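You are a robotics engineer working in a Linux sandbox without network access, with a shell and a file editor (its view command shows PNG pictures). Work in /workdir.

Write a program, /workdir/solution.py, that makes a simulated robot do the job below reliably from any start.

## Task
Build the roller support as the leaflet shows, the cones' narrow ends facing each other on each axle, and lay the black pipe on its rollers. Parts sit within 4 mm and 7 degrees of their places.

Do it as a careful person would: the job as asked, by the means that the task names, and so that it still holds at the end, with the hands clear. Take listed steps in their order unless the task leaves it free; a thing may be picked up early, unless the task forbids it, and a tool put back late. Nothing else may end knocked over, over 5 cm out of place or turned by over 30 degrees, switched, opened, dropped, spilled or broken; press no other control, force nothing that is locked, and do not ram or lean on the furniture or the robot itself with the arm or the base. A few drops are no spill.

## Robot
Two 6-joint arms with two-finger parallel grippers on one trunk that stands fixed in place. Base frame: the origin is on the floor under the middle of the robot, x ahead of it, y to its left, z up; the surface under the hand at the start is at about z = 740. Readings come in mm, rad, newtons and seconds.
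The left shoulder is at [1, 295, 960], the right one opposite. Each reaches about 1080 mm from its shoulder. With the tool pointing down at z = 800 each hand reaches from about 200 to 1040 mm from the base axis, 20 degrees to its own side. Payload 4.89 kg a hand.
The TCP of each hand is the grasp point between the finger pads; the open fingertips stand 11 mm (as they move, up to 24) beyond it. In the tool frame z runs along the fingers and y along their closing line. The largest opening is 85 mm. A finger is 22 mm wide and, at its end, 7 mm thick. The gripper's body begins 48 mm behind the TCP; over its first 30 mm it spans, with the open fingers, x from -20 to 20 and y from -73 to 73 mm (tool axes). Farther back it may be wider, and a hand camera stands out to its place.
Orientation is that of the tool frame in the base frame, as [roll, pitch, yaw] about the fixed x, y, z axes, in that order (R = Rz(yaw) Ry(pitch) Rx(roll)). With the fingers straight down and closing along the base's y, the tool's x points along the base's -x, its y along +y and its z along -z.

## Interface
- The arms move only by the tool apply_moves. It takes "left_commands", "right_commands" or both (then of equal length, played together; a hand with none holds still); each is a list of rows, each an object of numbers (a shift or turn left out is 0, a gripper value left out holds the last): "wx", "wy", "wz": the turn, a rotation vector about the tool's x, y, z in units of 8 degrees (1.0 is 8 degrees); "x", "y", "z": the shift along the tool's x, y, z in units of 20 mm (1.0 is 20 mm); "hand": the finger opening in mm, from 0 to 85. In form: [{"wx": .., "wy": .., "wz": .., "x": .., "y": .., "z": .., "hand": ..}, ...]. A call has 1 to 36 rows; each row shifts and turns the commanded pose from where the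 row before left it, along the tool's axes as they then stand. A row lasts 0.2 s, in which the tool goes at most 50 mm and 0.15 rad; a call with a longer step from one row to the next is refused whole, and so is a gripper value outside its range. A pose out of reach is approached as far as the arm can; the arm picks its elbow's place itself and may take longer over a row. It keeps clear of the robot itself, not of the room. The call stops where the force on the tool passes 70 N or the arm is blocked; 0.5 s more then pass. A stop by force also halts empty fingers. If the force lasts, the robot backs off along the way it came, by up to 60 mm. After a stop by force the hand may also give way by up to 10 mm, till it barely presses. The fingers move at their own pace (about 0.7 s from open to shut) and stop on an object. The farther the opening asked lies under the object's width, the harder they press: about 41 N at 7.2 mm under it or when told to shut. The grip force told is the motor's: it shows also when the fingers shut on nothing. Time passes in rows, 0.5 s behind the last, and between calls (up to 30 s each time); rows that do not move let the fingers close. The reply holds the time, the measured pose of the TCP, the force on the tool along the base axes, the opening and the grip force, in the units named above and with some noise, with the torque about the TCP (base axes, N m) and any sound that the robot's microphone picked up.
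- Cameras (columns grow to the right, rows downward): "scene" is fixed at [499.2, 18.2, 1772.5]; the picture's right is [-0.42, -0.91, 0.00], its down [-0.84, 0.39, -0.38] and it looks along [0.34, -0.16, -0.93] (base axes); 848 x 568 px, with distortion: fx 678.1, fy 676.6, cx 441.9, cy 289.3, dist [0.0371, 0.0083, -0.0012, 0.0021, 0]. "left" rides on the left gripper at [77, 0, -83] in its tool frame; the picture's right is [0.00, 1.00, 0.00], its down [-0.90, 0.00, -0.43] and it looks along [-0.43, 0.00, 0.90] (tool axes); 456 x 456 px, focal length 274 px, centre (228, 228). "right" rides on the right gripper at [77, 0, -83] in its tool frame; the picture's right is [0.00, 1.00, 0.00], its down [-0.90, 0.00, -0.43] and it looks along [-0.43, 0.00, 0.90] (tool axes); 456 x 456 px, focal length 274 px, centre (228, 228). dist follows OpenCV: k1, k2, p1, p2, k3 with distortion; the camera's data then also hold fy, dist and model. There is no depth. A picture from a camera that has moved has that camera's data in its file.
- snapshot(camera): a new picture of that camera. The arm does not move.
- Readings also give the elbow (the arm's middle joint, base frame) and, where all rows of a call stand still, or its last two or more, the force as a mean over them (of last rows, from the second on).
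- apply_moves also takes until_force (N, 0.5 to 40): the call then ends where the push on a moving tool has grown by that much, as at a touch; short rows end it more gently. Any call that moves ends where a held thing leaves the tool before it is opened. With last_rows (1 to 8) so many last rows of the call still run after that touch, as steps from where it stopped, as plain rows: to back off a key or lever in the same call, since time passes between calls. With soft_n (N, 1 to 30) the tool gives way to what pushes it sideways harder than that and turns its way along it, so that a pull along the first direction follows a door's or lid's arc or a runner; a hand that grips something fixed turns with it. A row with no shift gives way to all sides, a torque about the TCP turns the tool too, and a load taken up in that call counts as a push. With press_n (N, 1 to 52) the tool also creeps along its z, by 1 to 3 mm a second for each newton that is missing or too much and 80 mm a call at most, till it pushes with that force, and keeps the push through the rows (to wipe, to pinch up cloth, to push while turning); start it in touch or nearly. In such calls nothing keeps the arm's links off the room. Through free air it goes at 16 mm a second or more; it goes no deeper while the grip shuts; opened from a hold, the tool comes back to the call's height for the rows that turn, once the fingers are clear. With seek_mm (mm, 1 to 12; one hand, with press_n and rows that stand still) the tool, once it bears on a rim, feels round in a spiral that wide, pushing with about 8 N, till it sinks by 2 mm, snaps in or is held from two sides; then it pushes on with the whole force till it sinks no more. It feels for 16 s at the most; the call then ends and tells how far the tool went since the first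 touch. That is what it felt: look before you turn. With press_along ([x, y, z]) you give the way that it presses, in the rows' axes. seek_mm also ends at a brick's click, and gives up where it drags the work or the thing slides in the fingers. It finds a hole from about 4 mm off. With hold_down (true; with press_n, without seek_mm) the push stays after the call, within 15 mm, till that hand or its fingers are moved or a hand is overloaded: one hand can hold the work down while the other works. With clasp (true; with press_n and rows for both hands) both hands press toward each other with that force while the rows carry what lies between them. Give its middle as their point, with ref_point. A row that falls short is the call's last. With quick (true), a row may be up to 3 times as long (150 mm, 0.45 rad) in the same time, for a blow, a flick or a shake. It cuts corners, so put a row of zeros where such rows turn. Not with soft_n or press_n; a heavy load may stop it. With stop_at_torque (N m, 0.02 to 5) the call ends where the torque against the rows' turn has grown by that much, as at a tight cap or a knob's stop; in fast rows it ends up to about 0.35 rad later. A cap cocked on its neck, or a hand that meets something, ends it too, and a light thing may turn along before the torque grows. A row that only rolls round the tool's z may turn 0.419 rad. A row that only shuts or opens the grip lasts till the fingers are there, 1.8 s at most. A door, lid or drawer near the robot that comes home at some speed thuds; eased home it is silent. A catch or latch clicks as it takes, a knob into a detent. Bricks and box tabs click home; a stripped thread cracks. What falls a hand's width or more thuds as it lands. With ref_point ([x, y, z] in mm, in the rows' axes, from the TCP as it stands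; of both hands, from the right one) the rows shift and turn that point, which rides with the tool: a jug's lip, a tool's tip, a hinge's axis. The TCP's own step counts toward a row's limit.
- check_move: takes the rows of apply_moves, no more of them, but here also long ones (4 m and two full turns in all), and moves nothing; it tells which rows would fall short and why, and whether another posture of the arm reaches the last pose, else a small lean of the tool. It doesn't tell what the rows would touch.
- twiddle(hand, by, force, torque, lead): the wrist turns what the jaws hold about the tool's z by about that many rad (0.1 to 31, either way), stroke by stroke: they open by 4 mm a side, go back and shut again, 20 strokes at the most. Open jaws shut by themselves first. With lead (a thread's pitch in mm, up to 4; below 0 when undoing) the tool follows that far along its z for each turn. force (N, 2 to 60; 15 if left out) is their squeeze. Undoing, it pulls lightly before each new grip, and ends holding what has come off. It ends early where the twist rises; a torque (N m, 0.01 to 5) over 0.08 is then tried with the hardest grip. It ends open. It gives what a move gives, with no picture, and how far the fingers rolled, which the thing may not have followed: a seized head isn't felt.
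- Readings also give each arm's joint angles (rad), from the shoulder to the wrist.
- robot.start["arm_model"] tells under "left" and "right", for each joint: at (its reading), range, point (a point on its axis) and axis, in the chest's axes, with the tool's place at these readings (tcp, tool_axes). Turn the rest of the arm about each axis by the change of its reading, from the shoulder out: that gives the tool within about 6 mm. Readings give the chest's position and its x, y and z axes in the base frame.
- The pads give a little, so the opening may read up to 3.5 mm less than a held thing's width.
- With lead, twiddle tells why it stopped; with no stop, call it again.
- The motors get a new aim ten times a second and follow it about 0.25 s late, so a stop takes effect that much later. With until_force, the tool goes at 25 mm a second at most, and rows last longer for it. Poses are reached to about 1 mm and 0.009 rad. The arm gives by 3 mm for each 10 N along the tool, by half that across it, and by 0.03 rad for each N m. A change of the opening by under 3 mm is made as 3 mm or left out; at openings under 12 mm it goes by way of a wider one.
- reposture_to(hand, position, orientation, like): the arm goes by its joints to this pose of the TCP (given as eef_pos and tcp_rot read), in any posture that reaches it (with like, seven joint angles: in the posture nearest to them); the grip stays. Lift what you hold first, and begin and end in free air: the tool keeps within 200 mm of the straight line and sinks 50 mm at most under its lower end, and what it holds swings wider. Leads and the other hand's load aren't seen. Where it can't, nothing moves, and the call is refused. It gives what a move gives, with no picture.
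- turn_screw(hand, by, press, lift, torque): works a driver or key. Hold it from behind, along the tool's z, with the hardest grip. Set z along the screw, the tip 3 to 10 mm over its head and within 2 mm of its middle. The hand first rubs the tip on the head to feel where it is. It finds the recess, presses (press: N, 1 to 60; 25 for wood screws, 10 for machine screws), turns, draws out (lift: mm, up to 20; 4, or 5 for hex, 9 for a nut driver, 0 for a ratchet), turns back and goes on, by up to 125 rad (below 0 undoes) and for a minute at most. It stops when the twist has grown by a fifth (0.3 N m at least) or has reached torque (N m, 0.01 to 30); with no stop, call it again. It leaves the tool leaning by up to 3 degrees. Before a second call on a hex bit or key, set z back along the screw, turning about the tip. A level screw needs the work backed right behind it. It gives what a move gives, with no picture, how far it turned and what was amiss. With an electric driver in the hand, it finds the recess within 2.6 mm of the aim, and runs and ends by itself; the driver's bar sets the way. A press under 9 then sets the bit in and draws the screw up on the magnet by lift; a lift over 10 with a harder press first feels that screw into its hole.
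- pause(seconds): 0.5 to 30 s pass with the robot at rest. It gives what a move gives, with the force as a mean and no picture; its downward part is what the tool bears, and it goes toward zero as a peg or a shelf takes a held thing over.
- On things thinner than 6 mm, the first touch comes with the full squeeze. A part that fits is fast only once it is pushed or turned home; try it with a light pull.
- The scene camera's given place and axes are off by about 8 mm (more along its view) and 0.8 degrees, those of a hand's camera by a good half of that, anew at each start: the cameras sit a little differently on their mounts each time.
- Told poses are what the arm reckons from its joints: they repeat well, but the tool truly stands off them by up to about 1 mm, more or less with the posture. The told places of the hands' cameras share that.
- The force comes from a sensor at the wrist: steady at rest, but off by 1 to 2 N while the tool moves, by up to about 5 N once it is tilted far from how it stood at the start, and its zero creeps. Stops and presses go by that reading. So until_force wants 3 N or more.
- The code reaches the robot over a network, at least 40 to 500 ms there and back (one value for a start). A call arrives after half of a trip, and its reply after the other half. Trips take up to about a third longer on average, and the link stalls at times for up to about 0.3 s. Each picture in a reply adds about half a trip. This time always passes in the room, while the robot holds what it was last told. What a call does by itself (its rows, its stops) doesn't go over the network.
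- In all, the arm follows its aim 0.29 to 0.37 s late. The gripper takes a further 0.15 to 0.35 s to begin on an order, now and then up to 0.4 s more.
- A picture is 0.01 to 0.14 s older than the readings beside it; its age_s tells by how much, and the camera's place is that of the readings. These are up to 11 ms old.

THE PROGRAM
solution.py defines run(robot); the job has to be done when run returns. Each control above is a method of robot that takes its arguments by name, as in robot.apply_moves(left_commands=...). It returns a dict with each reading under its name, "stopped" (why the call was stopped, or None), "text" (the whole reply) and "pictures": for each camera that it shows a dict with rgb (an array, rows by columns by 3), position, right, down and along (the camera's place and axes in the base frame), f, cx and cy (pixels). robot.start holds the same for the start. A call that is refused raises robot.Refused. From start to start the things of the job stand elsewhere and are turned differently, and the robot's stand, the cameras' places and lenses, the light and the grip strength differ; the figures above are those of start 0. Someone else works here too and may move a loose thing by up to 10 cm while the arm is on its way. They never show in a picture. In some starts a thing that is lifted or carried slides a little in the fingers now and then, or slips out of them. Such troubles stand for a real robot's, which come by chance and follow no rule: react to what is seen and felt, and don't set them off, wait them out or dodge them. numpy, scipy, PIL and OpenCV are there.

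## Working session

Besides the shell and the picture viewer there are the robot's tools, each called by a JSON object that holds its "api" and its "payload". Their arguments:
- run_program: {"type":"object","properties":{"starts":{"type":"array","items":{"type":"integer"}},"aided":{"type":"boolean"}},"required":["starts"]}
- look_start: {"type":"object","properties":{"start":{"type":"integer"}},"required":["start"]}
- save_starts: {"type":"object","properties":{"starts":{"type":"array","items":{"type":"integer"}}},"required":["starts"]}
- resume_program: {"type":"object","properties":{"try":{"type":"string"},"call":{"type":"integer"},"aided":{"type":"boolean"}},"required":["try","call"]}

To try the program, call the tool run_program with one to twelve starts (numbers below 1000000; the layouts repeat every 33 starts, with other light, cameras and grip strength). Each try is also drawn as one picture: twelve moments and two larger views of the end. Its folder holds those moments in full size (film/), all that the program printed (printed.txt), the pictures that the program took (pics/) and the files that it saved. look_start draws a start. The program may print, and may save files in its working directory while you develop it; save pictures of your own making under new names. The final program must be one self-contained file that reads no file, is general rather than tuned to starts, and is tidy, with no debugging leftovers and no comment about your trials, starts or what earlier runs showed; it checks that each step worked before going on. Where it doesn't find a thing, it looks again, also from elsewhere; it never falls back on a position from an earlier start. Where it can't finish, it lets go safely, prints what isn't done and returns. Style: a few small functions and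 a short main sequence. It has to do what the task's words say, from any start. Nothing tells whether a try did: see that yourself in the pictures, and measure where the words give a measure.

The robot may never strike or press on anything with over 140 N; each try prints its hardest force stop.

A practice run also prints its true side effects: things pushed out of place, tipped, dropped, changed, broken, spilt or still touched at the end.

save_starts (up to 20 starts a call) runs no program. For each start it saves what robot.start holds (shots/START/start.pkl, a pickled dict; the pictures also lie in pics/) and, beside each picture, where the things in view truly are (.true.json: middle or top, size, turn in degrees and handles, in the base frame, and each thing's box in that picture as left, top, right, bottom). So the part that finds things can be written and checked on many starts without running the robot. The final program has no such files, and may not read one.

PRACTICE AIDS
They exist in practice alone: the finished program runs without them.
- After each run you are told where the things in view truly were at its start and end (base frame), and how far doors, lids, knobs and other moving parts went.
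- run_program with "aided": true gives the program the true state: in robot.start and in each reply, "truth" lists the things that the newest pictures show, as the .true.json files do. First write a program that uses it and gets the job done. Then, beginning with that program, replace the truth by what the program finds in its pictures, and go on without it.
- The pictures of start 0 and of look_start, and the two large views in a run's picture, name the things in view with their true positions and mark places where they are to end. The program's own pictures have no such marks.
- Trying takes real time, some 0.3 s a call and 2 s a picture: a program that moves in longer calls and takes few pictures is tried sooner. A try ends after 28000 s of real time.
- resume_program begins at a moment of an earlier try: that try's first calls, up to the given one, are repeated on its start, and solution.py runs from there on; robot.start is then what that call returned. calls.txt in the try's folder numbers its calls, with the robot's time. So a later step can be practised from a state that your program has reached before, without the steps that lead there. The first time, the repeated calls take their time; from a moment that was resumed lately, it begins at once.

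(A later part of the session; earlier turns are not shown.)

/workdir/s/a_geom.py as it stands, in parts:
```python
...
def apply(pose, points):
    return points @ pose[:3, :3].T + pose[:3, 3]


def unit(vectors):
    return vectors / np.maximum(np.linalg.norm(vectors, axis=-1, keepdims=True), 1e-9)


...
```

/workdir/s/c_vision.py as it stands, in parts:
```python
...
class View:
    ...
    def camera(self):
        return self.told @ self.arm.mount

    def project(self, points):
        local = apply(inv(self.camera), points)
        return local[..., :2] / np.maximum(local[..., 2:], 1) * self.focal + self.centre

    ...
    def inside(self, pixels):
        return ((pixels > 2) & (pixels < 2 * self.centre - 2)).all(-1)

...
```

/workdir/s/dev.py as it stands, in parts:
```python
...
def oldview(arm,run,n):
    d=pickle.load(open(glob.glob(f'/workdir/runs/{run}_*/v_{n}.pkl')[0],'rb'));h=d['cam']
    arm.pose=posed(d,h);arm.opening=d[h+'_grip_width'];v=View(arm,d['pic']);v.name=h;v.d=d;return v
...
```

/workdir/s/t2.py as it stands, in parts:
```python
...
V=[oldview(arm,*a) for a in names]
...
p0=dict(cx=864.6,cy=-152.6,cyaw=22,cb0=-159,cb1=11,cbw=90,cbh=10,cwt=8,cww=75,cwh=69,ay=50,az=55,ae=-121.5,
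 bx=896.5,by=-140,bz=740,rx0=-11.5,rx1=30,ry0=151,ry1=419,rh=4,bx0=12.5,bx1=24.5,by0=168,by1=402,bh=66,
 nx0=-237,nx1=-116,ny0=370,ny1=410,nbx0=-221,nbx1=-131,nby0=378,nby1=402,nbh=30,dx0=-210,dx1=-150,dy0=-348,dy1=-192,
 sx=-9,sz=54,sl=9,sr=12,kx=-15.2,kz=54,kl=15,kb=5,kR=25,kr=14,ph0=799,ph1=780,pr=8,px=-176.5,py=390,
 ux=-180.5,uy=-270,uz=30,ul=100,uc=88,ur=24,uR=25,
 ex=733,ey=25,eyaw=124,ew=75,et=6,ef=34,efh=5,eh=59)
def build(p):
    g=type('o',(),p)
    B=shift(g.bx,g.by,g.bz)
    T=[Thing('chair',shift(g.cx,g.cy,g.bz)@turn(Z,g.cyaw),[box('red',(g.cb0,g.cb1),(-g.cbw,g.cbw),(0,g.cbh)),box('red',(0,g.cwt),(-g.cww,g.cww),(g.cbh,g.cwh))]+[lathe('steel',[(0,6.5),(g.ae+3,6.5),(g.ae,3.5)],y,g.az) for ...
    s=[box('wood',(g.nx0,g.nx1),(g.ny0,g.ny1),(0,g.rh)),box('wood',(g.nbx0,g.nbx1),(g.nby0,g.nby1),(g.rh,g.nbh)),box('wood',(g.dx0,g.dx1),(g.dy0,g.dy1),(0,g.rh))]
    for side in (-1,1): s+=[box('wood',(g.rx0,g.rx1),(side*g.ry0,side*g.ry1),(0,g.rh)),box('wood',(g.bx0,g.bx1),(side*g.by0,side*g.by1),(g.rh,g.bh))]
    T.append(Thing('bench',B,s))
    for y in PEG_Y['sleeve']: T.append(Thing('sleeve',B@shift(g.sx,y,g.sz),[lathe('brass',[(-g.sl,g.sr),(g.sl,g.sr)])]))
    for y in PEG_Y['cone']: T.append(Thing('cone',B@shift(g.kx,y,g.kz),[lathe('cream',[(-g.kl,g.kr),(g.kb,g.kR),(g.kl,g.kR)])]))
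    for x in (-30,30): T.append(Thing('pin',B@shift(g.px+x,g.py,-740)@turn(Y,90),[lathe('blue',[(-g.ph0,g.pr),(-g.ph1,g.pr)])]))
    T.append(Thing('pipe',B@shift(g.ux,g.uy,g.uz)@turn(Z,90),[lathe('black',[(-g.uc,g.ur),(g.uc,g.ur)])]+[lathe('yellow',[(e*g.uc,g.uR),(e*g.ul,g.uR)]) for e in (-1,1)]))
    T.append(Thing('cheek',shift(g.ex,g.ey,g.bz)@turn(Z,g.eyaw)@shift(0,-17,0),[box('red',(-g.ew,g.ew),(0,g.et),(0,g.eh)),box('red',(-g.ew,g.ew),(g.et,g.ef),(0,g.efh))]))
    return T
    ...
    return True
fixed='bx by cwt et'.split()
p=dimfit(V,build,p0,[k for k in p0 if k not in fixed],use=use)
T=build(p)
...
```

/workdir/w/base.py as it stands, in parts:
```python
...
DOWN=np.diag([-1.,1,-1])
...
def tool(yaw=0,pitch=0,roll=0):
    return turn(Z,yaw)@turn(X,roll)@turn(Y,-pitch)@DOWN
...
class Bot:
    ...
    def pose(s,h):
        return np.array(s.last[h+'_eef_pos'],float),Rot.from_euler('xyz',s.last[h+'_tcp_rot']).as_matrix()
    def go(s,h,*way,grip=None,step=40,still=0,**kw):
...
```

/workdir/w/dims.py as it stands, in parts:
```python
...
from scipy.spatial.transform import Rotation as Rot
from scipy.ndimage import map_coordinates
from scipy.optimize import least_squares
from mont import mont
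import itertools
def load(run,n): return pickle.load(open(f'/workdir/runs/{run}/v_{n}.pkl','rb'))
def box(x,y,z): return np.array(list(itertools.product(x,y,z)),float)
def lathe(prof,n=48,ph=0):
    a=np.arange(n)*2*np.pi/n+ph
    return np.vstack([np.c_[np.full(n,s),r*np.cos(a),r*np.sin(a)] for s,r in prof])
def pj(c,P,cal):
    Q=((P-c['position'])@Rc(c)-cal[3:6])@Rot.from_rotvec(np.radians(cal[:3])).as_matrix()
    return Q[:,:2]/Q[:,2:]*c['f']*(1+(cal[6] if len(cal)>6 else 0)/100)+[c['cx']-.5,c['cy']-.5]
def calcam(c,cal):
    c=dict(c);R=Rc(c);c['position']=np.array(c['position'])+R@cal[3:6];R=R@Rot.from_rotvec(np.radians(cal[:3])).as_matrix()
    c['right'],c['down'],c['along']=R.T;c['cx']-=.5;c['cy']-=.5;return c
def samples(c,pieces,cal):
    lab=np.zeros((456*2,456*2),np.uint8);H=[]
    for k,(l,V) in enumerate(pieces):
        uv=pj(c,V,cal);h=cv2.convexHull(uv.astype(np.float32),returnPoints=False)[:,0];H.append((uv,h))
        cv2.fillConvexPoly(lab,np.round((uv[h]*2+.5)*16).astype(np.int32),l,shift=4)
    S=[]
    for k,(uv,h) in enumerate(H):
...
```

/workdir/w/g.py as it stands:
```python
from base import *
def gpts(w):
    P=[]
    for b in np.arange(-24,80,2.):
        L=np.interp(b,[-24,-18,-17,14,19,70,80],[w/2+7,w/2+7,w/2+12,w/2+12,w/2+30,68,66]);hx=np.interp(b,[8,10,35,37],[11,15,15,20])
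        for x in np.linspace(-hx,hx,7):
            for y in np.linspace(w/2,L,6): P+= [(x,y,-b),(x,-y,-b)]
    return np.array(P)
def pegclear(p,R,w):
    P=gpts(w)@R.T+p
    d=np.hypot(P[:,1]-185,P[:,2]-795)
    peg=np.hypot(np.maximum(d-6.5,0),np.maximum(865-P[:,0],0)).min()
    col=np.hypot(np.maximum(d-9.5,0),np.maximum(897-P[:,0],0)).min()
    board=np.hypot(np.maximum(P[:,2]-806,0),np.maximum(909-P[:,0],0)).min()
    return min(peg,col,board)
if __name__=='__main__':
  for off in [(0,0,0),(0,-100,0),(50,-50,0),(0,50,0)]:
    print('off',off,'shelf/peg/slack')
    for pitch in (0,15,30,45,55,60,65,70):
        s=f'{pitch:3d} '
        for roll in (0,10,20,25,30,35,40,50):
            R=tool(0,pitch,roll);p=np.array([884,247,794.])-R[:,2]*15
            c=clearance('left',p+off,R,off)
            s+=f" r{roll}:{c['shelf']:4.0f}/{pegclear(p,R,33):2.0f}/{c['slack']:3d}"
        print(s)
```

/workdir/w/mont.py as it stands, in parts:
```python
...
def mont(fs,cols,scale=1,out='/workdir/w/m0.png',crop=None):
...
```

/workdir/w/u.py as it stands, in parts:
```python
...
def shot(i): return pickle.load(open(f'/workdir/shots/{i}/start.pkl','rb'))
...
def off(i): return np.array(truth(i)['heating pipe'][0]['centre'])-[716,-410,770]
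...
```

View /workdir/w/m0.png

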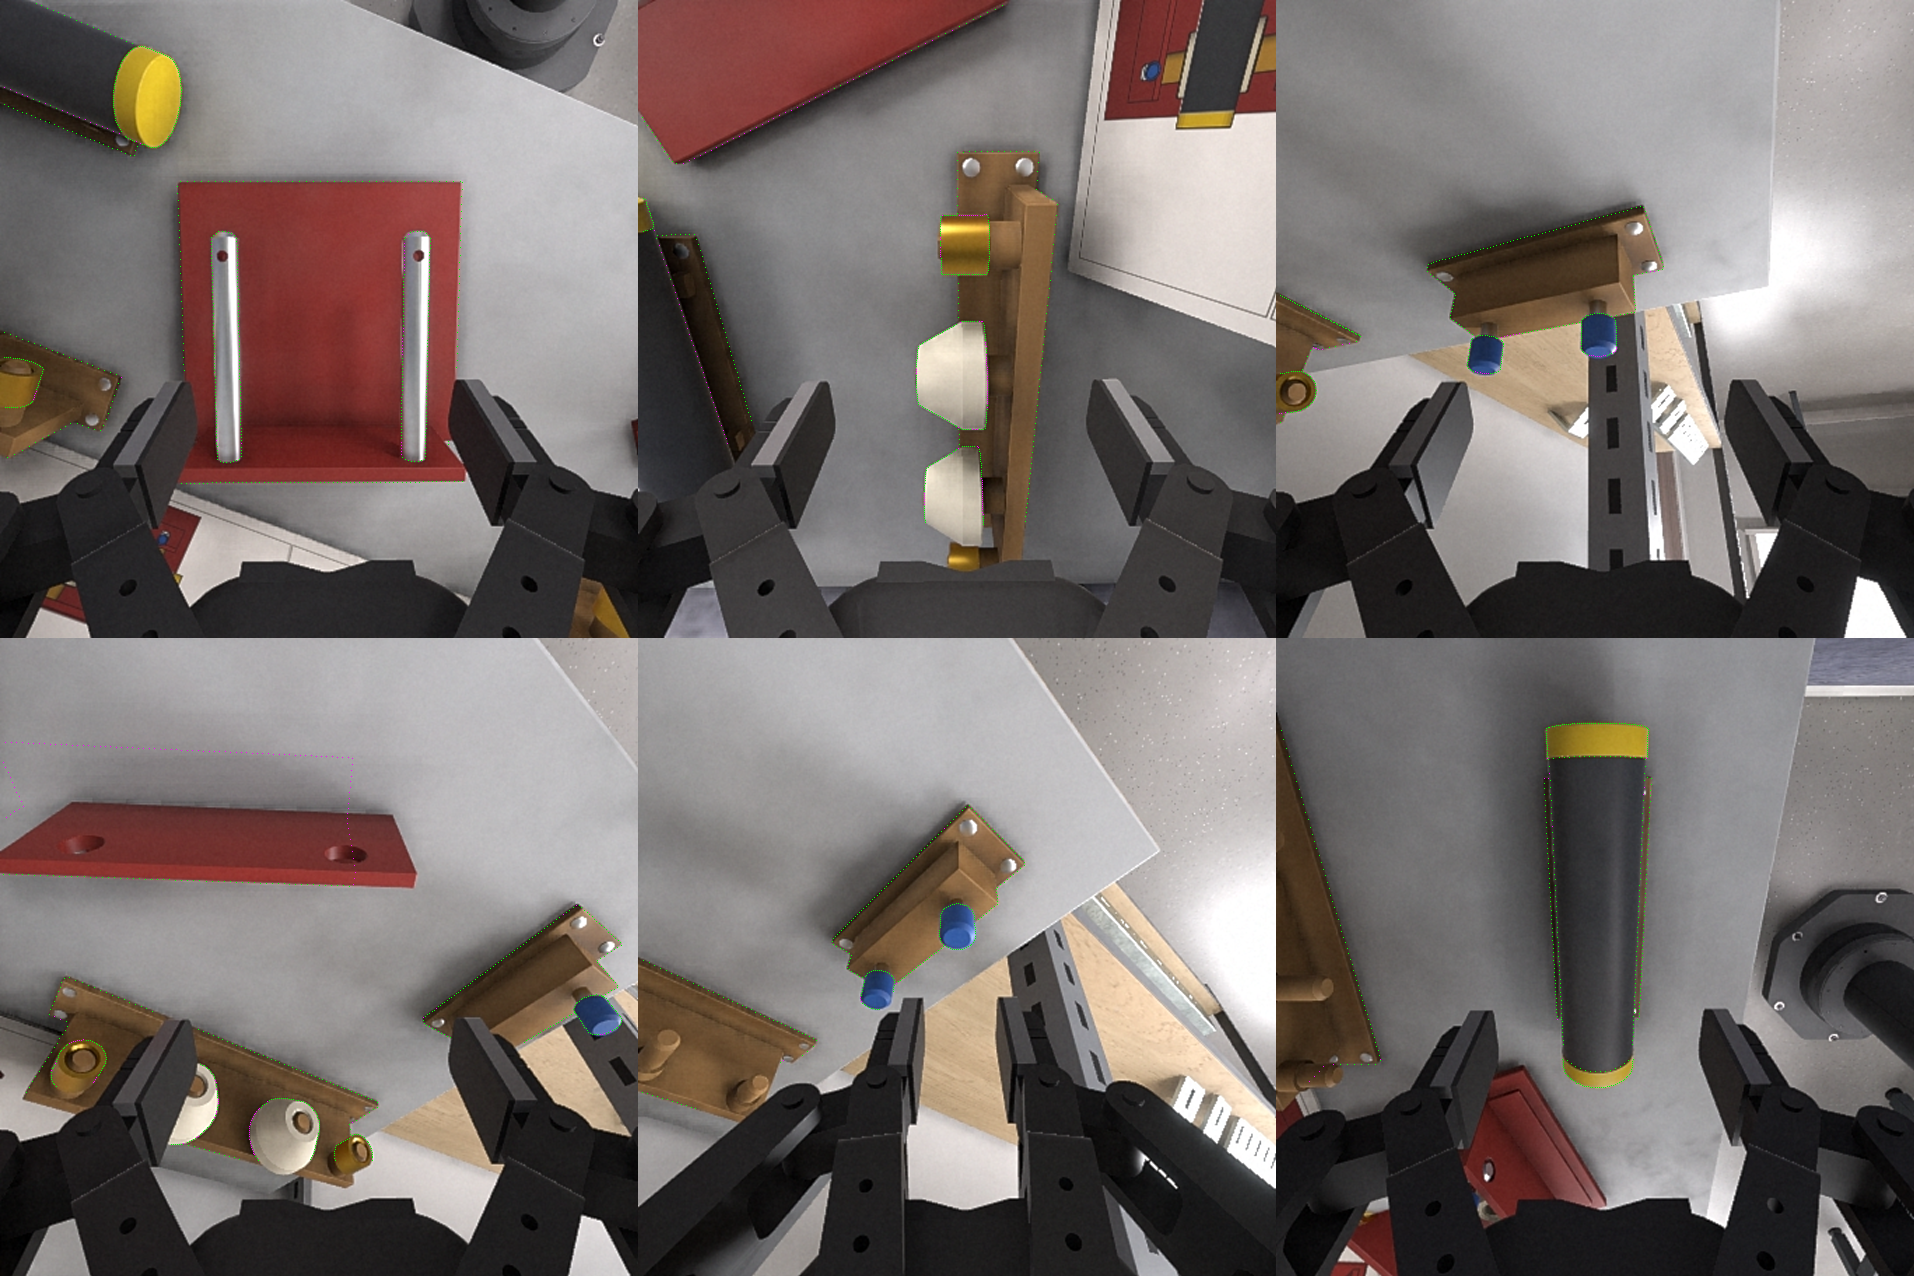

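```bash
cd /workdir/s && python3 - <<'EOF'
s=open('t2.py').read()
s=s.replace("eyaw=124","eyaw=304,b0=1,pc=2,phc=1.5").replace("(0,g.cbh)","(g.b0,g.cbh)").replace("(0,g.rh)","(g.b0,g.rh)").replace("(0,g.eh)","(g.b0,g.eh)").replace("(0,g.efh)","(g.b0,g.efh)")
s=s.replace("[(-g.ph0,g.pr),(-g.ph1,g.pr)]","[(-g.ph0,g.pr-g.pc),(-g.ph0+g.pc,g.pr),(-g.ph1,g.pr)]").replace("ph0=799,ph1=780","ph0=799,ph1=783")
s=s.replace("fixed='bx by cwt et'","fixed='bx by cwt et bz phc bx0'").replace("rh=4","rh=6").replace("nbh=30","nbh=34").replace("by0=168,by1=402","by0=165,by1=405")
s=s[:s.index('mont([')]+'''
from scipy.ndimage import map_coordinates
def rect(v,o,e1,e2,W,H,s=8,grid=5):
    a,b=np.meshgrid(np.arange(W[0],W[1],1/s),np.arange(H[0],H[1],1/s))
    uv=v.project(np.array(o)+a[...,None]*np.array(e1)+b[...,None]*np.array(e2)).astype(np.float32)
    im=np.clip(cv2.remap(v.rgb[...,::-1].copy(),uv,None,cv2.INTER_CUBIC)*1.4,0,255).astype(np.uint8);o=im.copy()
    for x in range(W[0],W[1],grid): cv2.line(o,(int((x-W[0])*s),0),(int((x-W[0])*s),9999),(0,255,0),1)
    for y in range(H[0],H[1],grid): cv2.line(o,(0,int((y-H[0])*s)),(9999,int((y-H[0])*s)),(0,255,0),1)
    im=cv2.addWeighted(im,.8,o,.2,0)
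    for x in range(W[0],W[1],grid*2): cv2.putText(im,str(x),(int((x-W[0])*s),10),0,.4,(0,255,255),1)
    for y in range(H[0],H[1],grid*2): cv2.putText(im,str(y),(0,int((y-H[0])*s)),0,.4,(0,255,255),1)
    return im
K=T[-1].pose
ims=[rect(V[14],K[:3,3],K[:3,0],Z,(-80,-20),(10,70)) if V[14].inside(V[14].project(apply(K,np.array([-50,0,45.])))) else rect(V[14],K[:3,3],K[:3,0],Z,(20,80),(10,70))]
for i in (11,17):
    c=np.array([896.5+p['px']-30,-140+p['py'],740]);d=unit((c-V[i].camera[:3,3])*[1,1,0]);ims.append(rect(V[i],c,np.cross(d,Z),Z,(-20,20),(10,70)))
ims.append(rect(V[7],(896.5-165,-410,740),Y,Z,(-100,100),(-10,50),3,10))
for n in ('p0b','p1b'):
    v=oldview(arm,'007',n);R=tool=v.hand.pose;ims.append(rect(v,R[:3,3]+14*R[:3,2],R[:3,1],-Z,(-20,20),(-20,50)))
mont(ims,3)
'''
open('t2.py','w').write(s)
EOF
python3 t2.py
```

```text
cx=864.90(0.16) cy=-152.21(0.15) cyaw=21.67(0.03) cb0=-158.60(0.21) cb1=10.89(0.25) cbw=89.72(0.14) cbh=10.16(0.42) cww=74.62(0.18) cwh=68.54(0.40) ay=50.35(0.06) az=55.83(0.37) ae=-121.01(0.18) rx0=-11.20(0.17) rx1=28.29(0.19) ry0=150.22(0.12) ry1=418.86(0.36) rh=6.10(0.40) bx1=24.30(0.16) by0=165.31(0.12) by1=403.98(0.35) bh=65.83(0.37) nx0=-235.94(0.18) nx1=-116.88(0.21) ny0=368.05(0.18) ny1=411.08(0.28) nbx0=-221.03(0.18) nbx1=-131.89(0.24) nby0=376.17(0.29) nby1=403.26(0.23) nbh=34.05(0.39) dx0=-211.30(0.21) dx1=-151.47(0.18) dy0=-349.61(0.42) dy1=-189.81(0.18) sx=-8.87(0.13) sz=54.56(0.35) sl=9.11(0.08) sr=11.70(0.11) kx=-14.99(0.15) kz=54.30(0.35) kl=15.01(0.11) kb=5.18(0.23) kR=25.13(0.14) kr=14.03(0.12) ph0=799.77(0.41) ph1=783.88(0.38) pr=8.08(0.09) px=-176.42(0.15) py=389.76(0.18) ux=-180.90(0.15) uy=-269.98(0.15) uz=29.13(0.38) ul=100.29(0.15) uc=87.85(0.13) ur=23.56(0.13) uR=24.28(0.12) ex=732.94(3.91) ey=24.90(5.89) eyaw=303.56(0.06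) b0=1.28(0.36) pc=2.63(0.29) ew=74.97(7.07) ef=34.04(0.15) efh=4.18(0.77) eh=59.44(0.37)
med 0.184 11503 ['[-1.21  2.26 -9.77] [0.42 0.13 0.42]'] bias [ 0.    0.16  0.    0.25 -0.35 -0.03 -0.01  0.13 -0.31  0.19]
view rms [0.28 0.17 0.17 0.03 0.04 0.02]
```

View /workdir/w/m0.png

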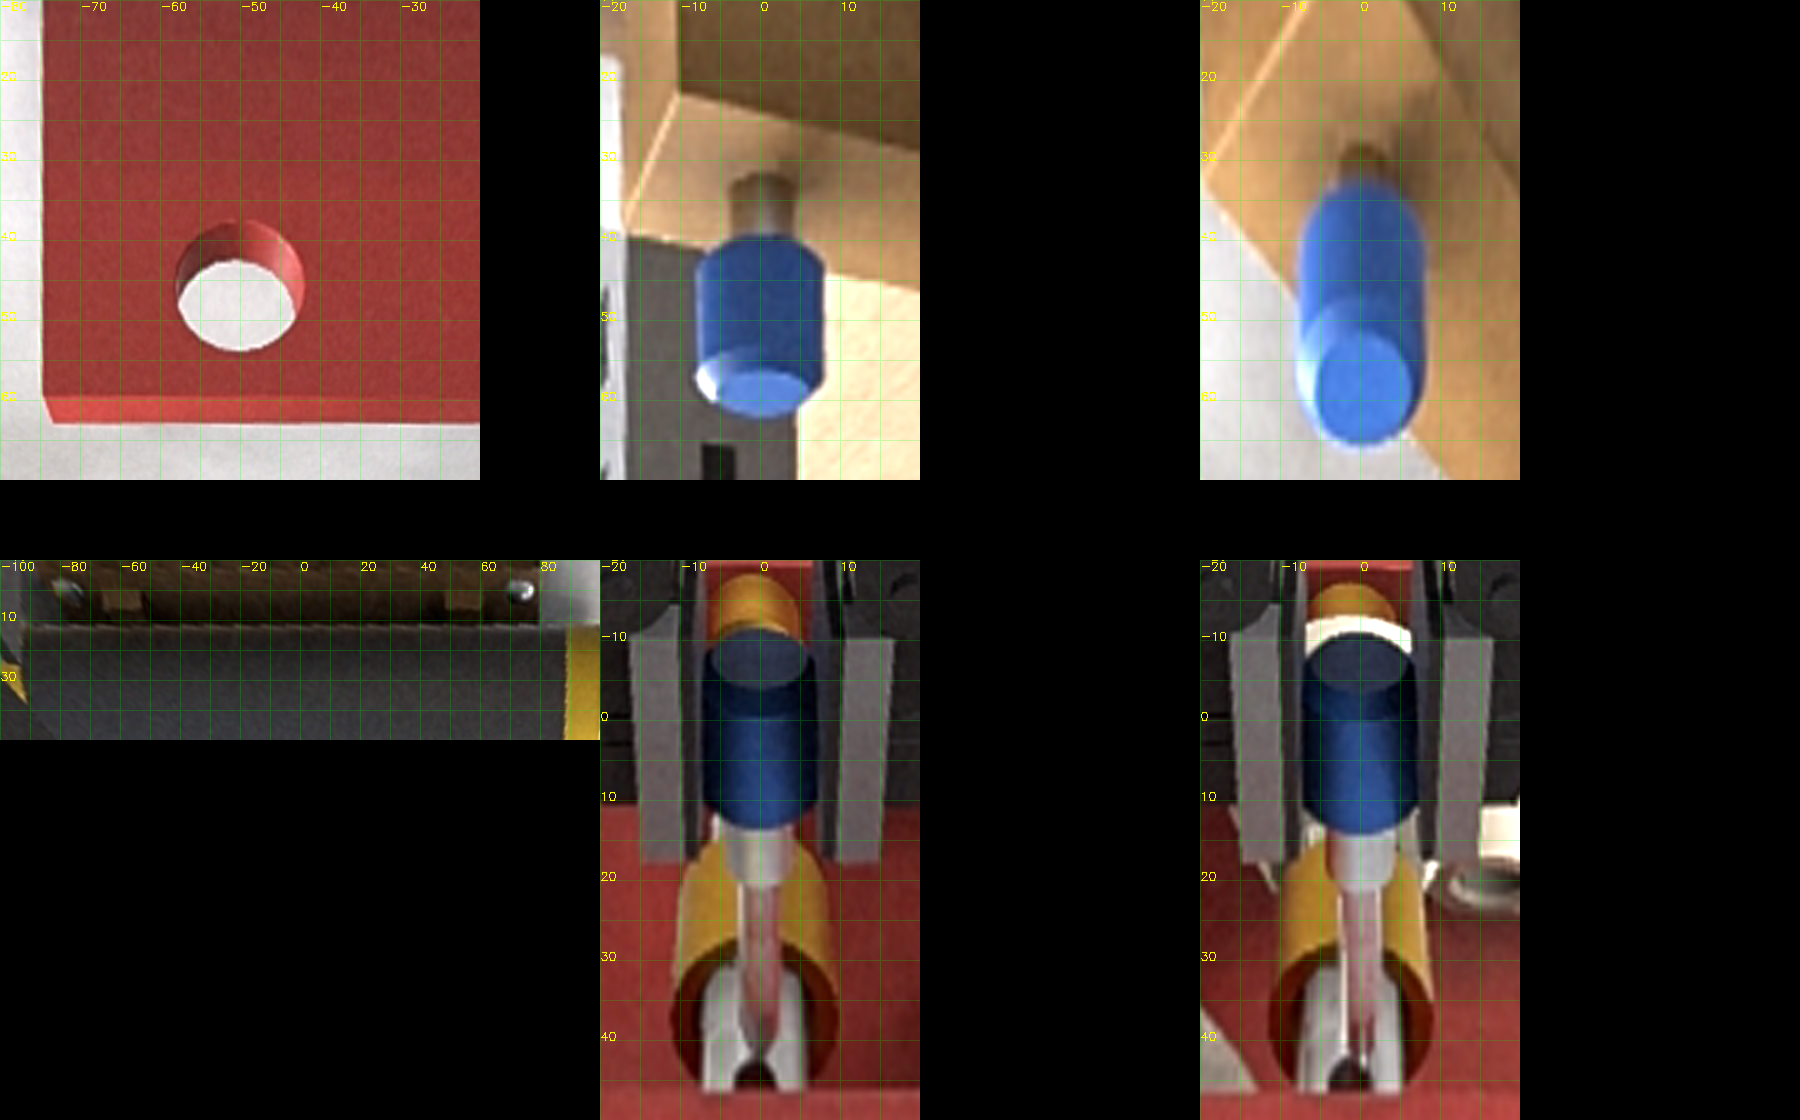

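```bash
cd /workdir && python3 - <<'EOF'
import sys; sys.path.insert(0,'w')
from u import *
for i in (0,1,4,9,20):
    s=shot(i); m=s['arm_model']
    print(i,[k for k in s if 'chest' in k],[s[k] for k in s if 'chest' in k][0], m['right'][0] if isinstance(m['right'],list) else {k:(v if k!='joints' else v[:2]) for k,v in m['right'].items()} if i==0 else '', s['left_eef_pos'],s['right_eef_pos'])
A=np.array([np.r_[shot(i)['left_eef_pos'],shot(i)['right_eef_pos']]-np.r_[off(i),off(i)] for i in range(33)]);print(A.min(0),A.max(0))
EOF
cat > w/e5.py <<'EOF'
def run(robot):
    b=Bot(robot); h='right'; R=tool(20,15,10); b.go('left',((400,250,1000),DOWN))
    b.go(h,((800,-150,900),R),still=1)
    p0,R0=b.pose(h)
    def rows(rs,**kw):
        t=b.last['time_s']; b.last=robot.apply_moves(right_commands=rs,**kw); p,Q=b.pose(h)
        print(rs[0],len(rs),kw,'dt %.2f'%(b.last['time_s']-t),R0.T@(p-p0),np.degrees(Rot.from_matrix(R0.T@Q).as_rotvec()),b.last['right_force'])
    rows([{'x':0.}]); rows([{'x':0.}]*3)
    for d in (.3,.3,.3,-.3,-.3,-.3,1,-1,3,-3): rows([{'x':d/20}])
    for d in (.3,.3,-.3,-.3,1,-1): rows([{'z':d/20}])
    for d in (.3,.3,-.3,-.3): rows([{'wy':d/8}])
    rows([{'y':2.}]*3); rows([{'x':0.}]); rows([{'y':-2.}]*3); rows([{'x':0.}])
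    rows([{'y':2.}],until_force=5); rows([{'y':-.1}]*20,until_force=5)
    rows([{'y':.2}]*10,soft_n=3,until_force=8); rows([{'y':-.2}]*10,soft_n=3)
    rows([{'hand':30.}]); print(b.last['right_grip_width']); rows([{'hand':22.,'x':.01}]); print(b.last['right_grip_width'])
    print(b.last['text'])
EOF
cat w/base.py w/e5.py > solution.py
```

```text
0 ['chest position', 'chest axes'] [0.1, 0.0, 959.9] {'at': [-0.36111, 0.14032, 0.0, 1.68669, 1.82788, 1.57062, -0.36093], 'range': [[-2.96706, 2.96706], [-1.65806, 1.95477], [0.0, 0.0], [0.03491, 2.86234], [-1.15192, 4.76475], [-2.96706, 2.96706], [-3.05433, 3.05433]], 'point': [[60.0, -420.0, 0.0], [108.8, -290.9, 0.0], [108.8, -290.9, 0.0], [118.1, -434.4, 420.8], [472.8, -568.4, 321.5], [517.7, -449.6, 321.5], [611.3, -484.9, 221.6]], 'axis': [[0.0, 0.0, 1.0], [0.3533, 0.9355, 0.0], [0.0, 0.0, 0.0], [0.3533, 0.9355, 0.0], [-0.3533, -0.9355, 0.0], [-0.9355, 0.3533, -0.0008], [0.0008, -0.0002, -1.0]], 'slides': [False, False, False, False, False, False, False], 'tcp': [611.4, -484.9, 79.5], 'tool_axes': [[-1.0, 0.0001, -0.0008], [0.0001, 1.0, -0.0002], [0.0008, -0.0002, -1.0]]} [559.6, 37.1, 1030.8] [611.4, -484.8, 1039.5]
1 ['chest position', 'chest axes'] [-0.0, 0.1, 959.8]  [550.4, 104.6, 1049.0] [659.1, -424.1, 1020.2]
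4 ['chest position', 'chest axes'] [-0.1, -0.1, 959.9]  [560.3, 15.7, 1018.1] [628.7, -459.1, 1016.3]
9 ['chest position', 'chest axes'] [-0.0, 0.0, 960.0]  [559.2, 36.1, 1094.0] [501.5, -461.3, 1029.8]
20 ['chest position', 'chest axes'] [0.1, 0.0, 960.0]  [454.3, 486.5, 1010.9] [482.0, -458.2, 1060.1]
[ 454.3   11.8  995.3  412.9 -520.7  988.6] [ 654.4  536.5 1098.6  659.1 -346.4 1097.9]
```

{"api": "run_program", "payload": {"starts": [0], "aided": true}}

```text
start 0: the program ran to its end; ended at 47 s after 34 calls; force stops 0; side effects: none; picture: runs/009_start0/film.png
truly, at the start (base frame, mm): roller chair middle [796.0, -180.0, 774.0], turned -68.0 degrees; spacer sleeve middle [888.0, 247.0, 794.0], turned -90.0 degrees; cone roller middle [881.0, 185.0, 794.0], turned -90.0 degrees; cone roller middle [881.0, 105.0, 794.0], turned -90.0 degrees; spacer sleeve middle [888.0, 43.0, 794.0], turned -90.0 degrees; linch pin middle [690.0, 250.0, 774.0], turned -90.0 degrees; spacer sleeve middle [888.0, -323.0, 794.0], turned -90.0 degrees; cone roller middle [881.0, -385.0, 794.0], turned -90.0 degrees; cone roller middle [881.0, -465.0, 794.0], turned -90.0 degrees; spacer sleeve middle [888.0, -527.0, 794.0], turned -90.0 degrees; linch pin middle [750.0, 250.0, 774.0], turned -90.0 degrees; front cheek middle [755.0, 119.0, 769.0], turned 126.0 degrees; heating pipe middle [716.0, -410.0, 770.0], turned -180.0 degrees
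truly, at the end (base frame, mm): roller chair middle [796.0, -180.0, 774.0], turned -68.0 degrees; spacer sleeve middle [888.0, 247.0, 794.0], turned -90.0 degrees; cone roller middle [881.0, 185.0, 794.0], turned -90.0 degrees; cone roller middle [881.0, 105.0, 794.0], turned -90.0 degrees; spacer sleeve middle [888.0, 43.0, 794.0], turned -90.0 degrees; linch pin middle [690.0, 250.0, 774.0], turned -90.0 degrees; spacer sleeve middle [888.0, -323.0, 794.0], turned -90.0 degrees; cone roller middle [881.0, -465.0, 794.0], turned -90.0 degrees; spacer sleeve middle [888.0, -527.0, 794.0], turned -90.0 degrees; linch pin middle [750.0, 250.0, 774.0], turned -90.0 degrees; front cheek middle [755.0, 119.0, 769.0], turned 126.0 degrees; heating pipe middle [716.0, -410.0, 770.0], turned -180.0 degrees; leaflet middle [1042.0, -140.0, 873.0], turned -90.0 degrees
   -0.06 -0.01] [-0.1, -1.4, -0.4]
{'x': -0.15} 1 {} dt 1.00 [ 0.03 -0.51  0.32] [0. 0. 0.] [-0.7, -0.8, 0.1]
{'z': 0.015} 1 {} dt 0.90 [ 0.01 -0.23 -0.36] [0. 0. 0.] [-0.4, -0.6, 0.7]
{'z': 0.015} 1 {} dt 1.00 [ 0.32 -0.51  0.66] [0. 0. 0.] [-0.3, -0.7, 0.9]
{'z': -0.015} 1 {} dt 0.90 [ 0.32 -0.51  0.66] [0. 0. 0.] [-0.4, -0.9, 0.7]
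{'z': -0.015} 1 {} dt 1.00 [ 0.1  -0.12 -0.26] [0. 0. 0.] [-0.3, -0.5, 0.7]
{'z': 0.05} 1 {} dt 1.00 [-0.34  0.28  0.98] [0. 0. 0.] [-0.3, -0.9, 0.9]
{'z': -0.05} 1 {} dt 0.90 [ 0.18 -0.32 -0.21] [0. 0. 0.] [0.3, -0.7, 0.2]
{'wy': 0.0375} 1 {} dt 1.00 [ 0.09 -0.35 -0.19] [0. 0. 0.] [0.2, -0.7, 0.3]
{'wy': 0.0375} 1 {} dt 0.90 [ 0.09 -0.35 -0.19] [0. 0. 0.] [0.3, -0.7, 0.1]
{'wy': -0.0375} 1 {} dt 1.00 [ 0.09 -0.35 -0.19] [0. 0. 0.] [0.2, -0.9, 0.3]
{'wy': -0.0375} 1 {} dt 1.00 [ 0.09 -0.35 -0.19] [0. 0. 0.] [0.4, -0.7, 0.2]
{'y': 2.0} 3 {} dt 1.30 [ -0.04 119.44   0.19] [ 0.11  0.   -0.  ] [-0.6, -1.1, 0.2]
{'x': 0.0} 1 {} dt 1.00 [ -0.07 119.54   0.22] [0. 0. 0.] [-0.2, -1.4, 0.0]
{'y': -2.0} 3 {} dt 1.40 [ 0.22 -0.05  0.46] [-0.11  0.    0.  ] [0.3, -0.3, -0.2]
{'x': 0.0} 1 {} dt 0.90 [-0.16 -0.16  0.01] [0. 0. 0.] [0.2, -0.3, -0.4]
{'y': 2.0} 1 {'until_force': 5} dt 2.40 [-0.42 40.06 -0.1 ] [ 0.11  0.   -0.  ] [0.0, -0.6, 0.0]
{'y': -0.1} 20 {'until_force': 5} dt 4.90 [-0.49 -0.12 -0.52] [0. 0. 0.] [-0.4, 0.0, 0.3]
{'y': 0.2} 10 {'soft_n': 3, 'until_force': 8} dt 2.70 [-0.14 39.74  0.19] [ 0.11  0.   -0.  ] [-0.7, -1.1, -0.3]
{'y': -0.2} 10 {'soft_n': 3} dt 2.80 [-0.24 -0.3   0.43] [0. 0. 0.] [-0.2, -0.7, 0.1]
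{'hand': 30.0} 1 {} dt 1.50 [-0.35 -0.05 -0.23] [0. 0. 0.] [-0.4, -0.2, 0.1]
30.3
{'hand': 22.0, 'x': 0.01} 1 {} dt 1.40 [-0.35 -0.05 -0.23] [0. 0. 0.] [-0.5, -0.4, 0.1]
22.6
time_s: 47.2
left_eef_pos: [400.6, 250.1, 999.9]
left_tcp_rot: [-3.142, 0.002, 3.142]
left_force: [-0.2, -0.3, 0.0]
left_ft_torque: [0.05, -0.03, 0.01]
left_grip_width: 85.1
left_grasp_force: 0.1
left_joint angles: [0.103, -0.274, 0.0, 2.175, 1.902, 1.571, 0.103]
left_elbow: [-55.0, 425.2, 1369.2]
right_eef_pos: [800.5, -150.4, 900.1]
right_tcp_rot: [2.96, 0.255, -2.842]
right_force: [-0.5, -0.4, 0.1]
right_ft_torque: [0.02, -0.04, 0.0]
right_grip_width: 22.6
right_grasp_force: 0.1
right_joint angles: [0.108, 0.684, 0.0, 1.363, 2.264, 1.344, -0.192]
right_elbow: [326.1, -383.8, 1288.9]
right joints allow a turn about the tool's z of: [3.142, -2.793]
chest position: [0.1, 0.0, 959.9]
chest axes: [[1.0, 0.0, 0.0], [0.0, 1.0, 0.0], [0.0, 0.0, 1.0]]
```

```bash
cd /workdir && head -16 runs/009_start0/printed.txt | cut -c1-120; cat > w/e6.py <<'EOF'
def run(robot):
    b=Bot(robot); h='right'; R=tool(20,15,10); b.go('left',((400,250,1000),DOWN))
    b.go(h,((800,-150,900),R),still=1)
    p0,R0=b.pose(h); out=[]
    def rows(rs,**kw):
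        b.last=robot.apply_moves(right_commands=rs,**kw); p,Q=b.pose(h)
        out.append(f"{rs[0]} {len(rs)} {R0.T@(p-p0)} {np.degrees(Rot.from_matrix(R0.T@Q).as_rotvec())}")
    for d in (.3,.3,.3,.3,-1.2): rows([{'wy':d/8}])
    rows([{'wy':.1/8}]*10); rows([{'wy':-1/8}])
    rows([{'wy':.3/8,'x':.5}]); rows([{'wy':.3/8,'x':-.5}]); rows([{'wy':-.6/8}])
    rows([{'wz':.4/8}]); rows([{'x':2.}]*3); rows([{'x':-2.}]*3); rows([{'wz':-.4/8}])
    for d in (.7,-.7,2.3,-2.3): rows([{'wz':d/8}])
    print('\n'.join(out))
EOF
cat w/base.py w/e6.py > solution.py
```

```text
left 7 t 2.2 at [400.4 250.2 999.7] err [ 0.4  0.2 -0.3] [-0.21 -0.17  0.03] F [0.4, 0.0, 0.2] T [0.0, 0.06, 0.0] w 85.1
right 12 t 5.3 at [ 800.2 -150.4  899.8] err [ 0.2 -0.4 -0.2] [ 0.01  0.17 -0.16] F [-1.1, -0.9, -0.3] T [0.09, -0.16, -
{'x': 0.0} 1 {} dt 1.00 [-0.05 -0.35 -0.37] [0. 0. 0.] [-0.9, -1.2, 0.0]
{'x': 0.0} 3 {} dt 1.30 [-0.03 -0.37 -0.27] [0. 0. 0.] [-1.1, -1.1, -0.1]
{'x': 0.015} 1 {} dt 1.00 [-0.03 -0.37 -0.27] [0. 0. 0.] [-1.0, -0.9, -0.2]
{'x': 0.015} 1 {} dt 1.00 [-0.03 -0.37 -0.27] [0. 0. 0.] [-0.9, -1.2, 0.0]
{'x': 0.015} 1 {} dt 0.90 [-0.03 -0.37 -0.27] [0. 0. 0.] [-0.9, -1.1, 0.1]
{'x': -0.015} 1 {} dt 1.00 [-0.03 -0.37 -0.27] [0. 0. 0.] [-1.0, -1.2, 0.0]
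{'x': -0.015} 1 {} dt 0.90 [-0.03 -0.37 -0.27] [0. 0. 0.] [-0.8, -1.0, -0.1]
{'x': -0.015} 1 {} dt 1.00 [-0.03 -0.37 -0.27] [0. 0. 0.] [-0.9, -0.9, -0.2]
{'x': 0.05} 1 {} dt 1.00 [-0.03 -0.37 -0.27] [0. 0. 0.] [-0.9, -0.9, -0.1]
{'x': -0.05} 1 {} dt 0.90 [-0.03 -0.37 -0.27] [0. 0. 0.] [-1.1, -1.2, 0.1]
{'x': 0.15} 1 {} dt 1.00 [ 2.81 -0.46 -0.3 ] [-0.   -0.06 -0.01] [-0.1, -1.4, -0.4]
{'x': -0.15} 1 {} dt 1.00 [ 0.03 -0.51  0.32] [0. 0. 0.] [-0.7, -0.8, 0.1]
{'z': 0.015} 1 {} dt 0.90 [ 0.01 -0.23 -0.36] [0. 0. 0.] [-0.4, -0.6, 0.7]
{'z': 0.015} 1 {} dt 1.00 [ 0.32 -0.51  0.66] [0. 0. 0.] [-0.3, -0.7, 0.9]
```

{"api": "run_program", "payload": {"starts": [0], "aided": true}}

```text
start 0: the program ran to its end; ended at 25 s after 20 calls; force stops 0; side effects: none; picture: runs/010_start0/film.png
truly, at the start (base frame, mm): roller chair middle [796.0, -180.0, 774.0], turned -68.0 degrees; spacer sleeve middle [888.0, 247.0, 794.0], turned -90.0 degrees; cone roller middle [881.0, 185.0, 794.0], turned -90.0 degrees; cone roller middle [881.0, 105.0, 794.0], turned -90.0 degrees; spacer sleeve middle [888.0, 43.0, 794.0], turned -90.0 degrees; linch pin middle [690.0, 250.0, 774.0], turned -90.0 degrees; spacer sleeve middle [888.0, -323.0, 794.0], turned -90.0 degrees; cone roller middle [881.0, -385.0, 794.0], turned -90.0 degrees; cone roller middle [881.0, -465.0, 794.0], turned -90.0 degrees; spacer sleeve middle [888.0, -527.0, 794.0], turned -90.0 degrees; linch pin middle [750.0, 250.0, 774.0], turned -90.0 degrees; front cheek middle [755.0, 119.0, 769.0], turned 126.0 degrees; heating pipe middle [716.0, -410.0, 770.0], turned -180.0 degrees
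truly, at the end (base frame, mm): roller chair middle [796.0, -180.0, 774.0], turned -68.0 degrees; spacer sleeve middle [888.0, 247.0, 794.0], turned -90.0 degrees; cone roller middle [881.0, 185.0, 794.0], turned -90.0 degrees; cone roller middle [881.0, 105.0, 794.0], turned -90.0 degrees; spacer sleeve middle [888.0, 43.0, 794.0], turned -90.0 degrees; linch pin middle [690.0, 250.0, 774.0], turned -90.0 degrees; spacer sleeve middle [888.0, -323.0, 794.0], turned -90.0 degrees; cone roller middle [881.0, -465.0, 794.0], turned -90.0 degrees; spacer sleeve middle [888.0, -527.0, 794.0], turned -90.0 degrees; linch pin middle [750.0, 250.0, 774.0], turned -90.0 degrees; front cheek middle [755.0, 119.0, 769.0], turned 126.0 degrees; heating pipe middle [716.0, -410.0, 770.0], turned -180.0 degrees; leaflet middle [1042.0, -140.0, 873.0], turned -90.0 degrees
left 7 t 2.1 at [400.4 250.  999.5] err [ 0.4  0.  -0.5] [-0.21 -0.17  0.03] F [0.5, 0.0, 0.3] T [-0.01, 0.06, -0.01] w 85.1 0.1 []
right 12 t 5.3 at [ 800.3 -150.2  900. ] err [ 0.3 -0.2  0. ] [-0.1  -0.05 -0.2 ] F [-1.0, -0.8, -0.3] T [0.08, -0.14, -0.02] w 85.1 0.1 []
{'wy': 0.0375} 1 [ 0.03 -0.24 -0.26] [-0.07  0.01 -0.05]
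{'wy': 0.0375} 1 [-0.18 -0.29 -0.32] [0.04 0.69 0.07]
{'wy': 0.0375} 1 [-0.06 -0.28 -0.24] [0.04 0.69 0.07]
{'wy': 0.0375} 1 [-0.18 -0.29 -0.32] [ 0.06  1.21 -0.24]
{'wy': -0.15} 1 [-0.27 -0.4  -0.42] [-0.06 -0.    0.  ]
{'wy': 0.0125} 10 [-0.26 -0.17 -0.49] [-0.07  0.8   0.09]
{'wy': -0.125} 1 [-0.07 -0.1  -0.52] [-0.07  0.12 -0.03]
{'wy': 0.0375, 'x': 0.5} 1 [ 9.96 -0.43 -0.23] [-0.07  0.12 -0.03]
{'wy': 0.0375, 'x': -0.5} 1 [-0.07  0.02  0.23] [-0.06  0.79  0.14]
{'wy': -0.075} 1 [-0.33 -0.38 -0.19] [-0.07  0.07 -0.04]
{'wz': 0.05} 1 [-0.4  -0.5  -0.19] [0.06 0.03 0.46]
{'x': 2.0} 3 [119.95   0.83  -0.59] [ 0.06 -0.19  0.42]
{'x': -2.0} 3 [0.15 0.39 0.35] [-0.01  0.21  0.43]
{'wz': -0.05} 1 [-0.07  0.1   0.35] [-0.06  0.17  0.03]
{'wz': 0.0875} 1 [-0.07  0.1   0.35] [0.06 0.09 0.47]
{'wz': -0.0875} 1 [-0.07  0.1   0.35] [-0.07  0.18 -0.02]
{'wz': 0.2875} 1 [-0.04  0.01  0.33] [-0.19 -0.22  2.1 ]
{'wz': -0.2875} 1 [-0.07  0.02  0.23] [-0.19  0.01 -0.05]
```

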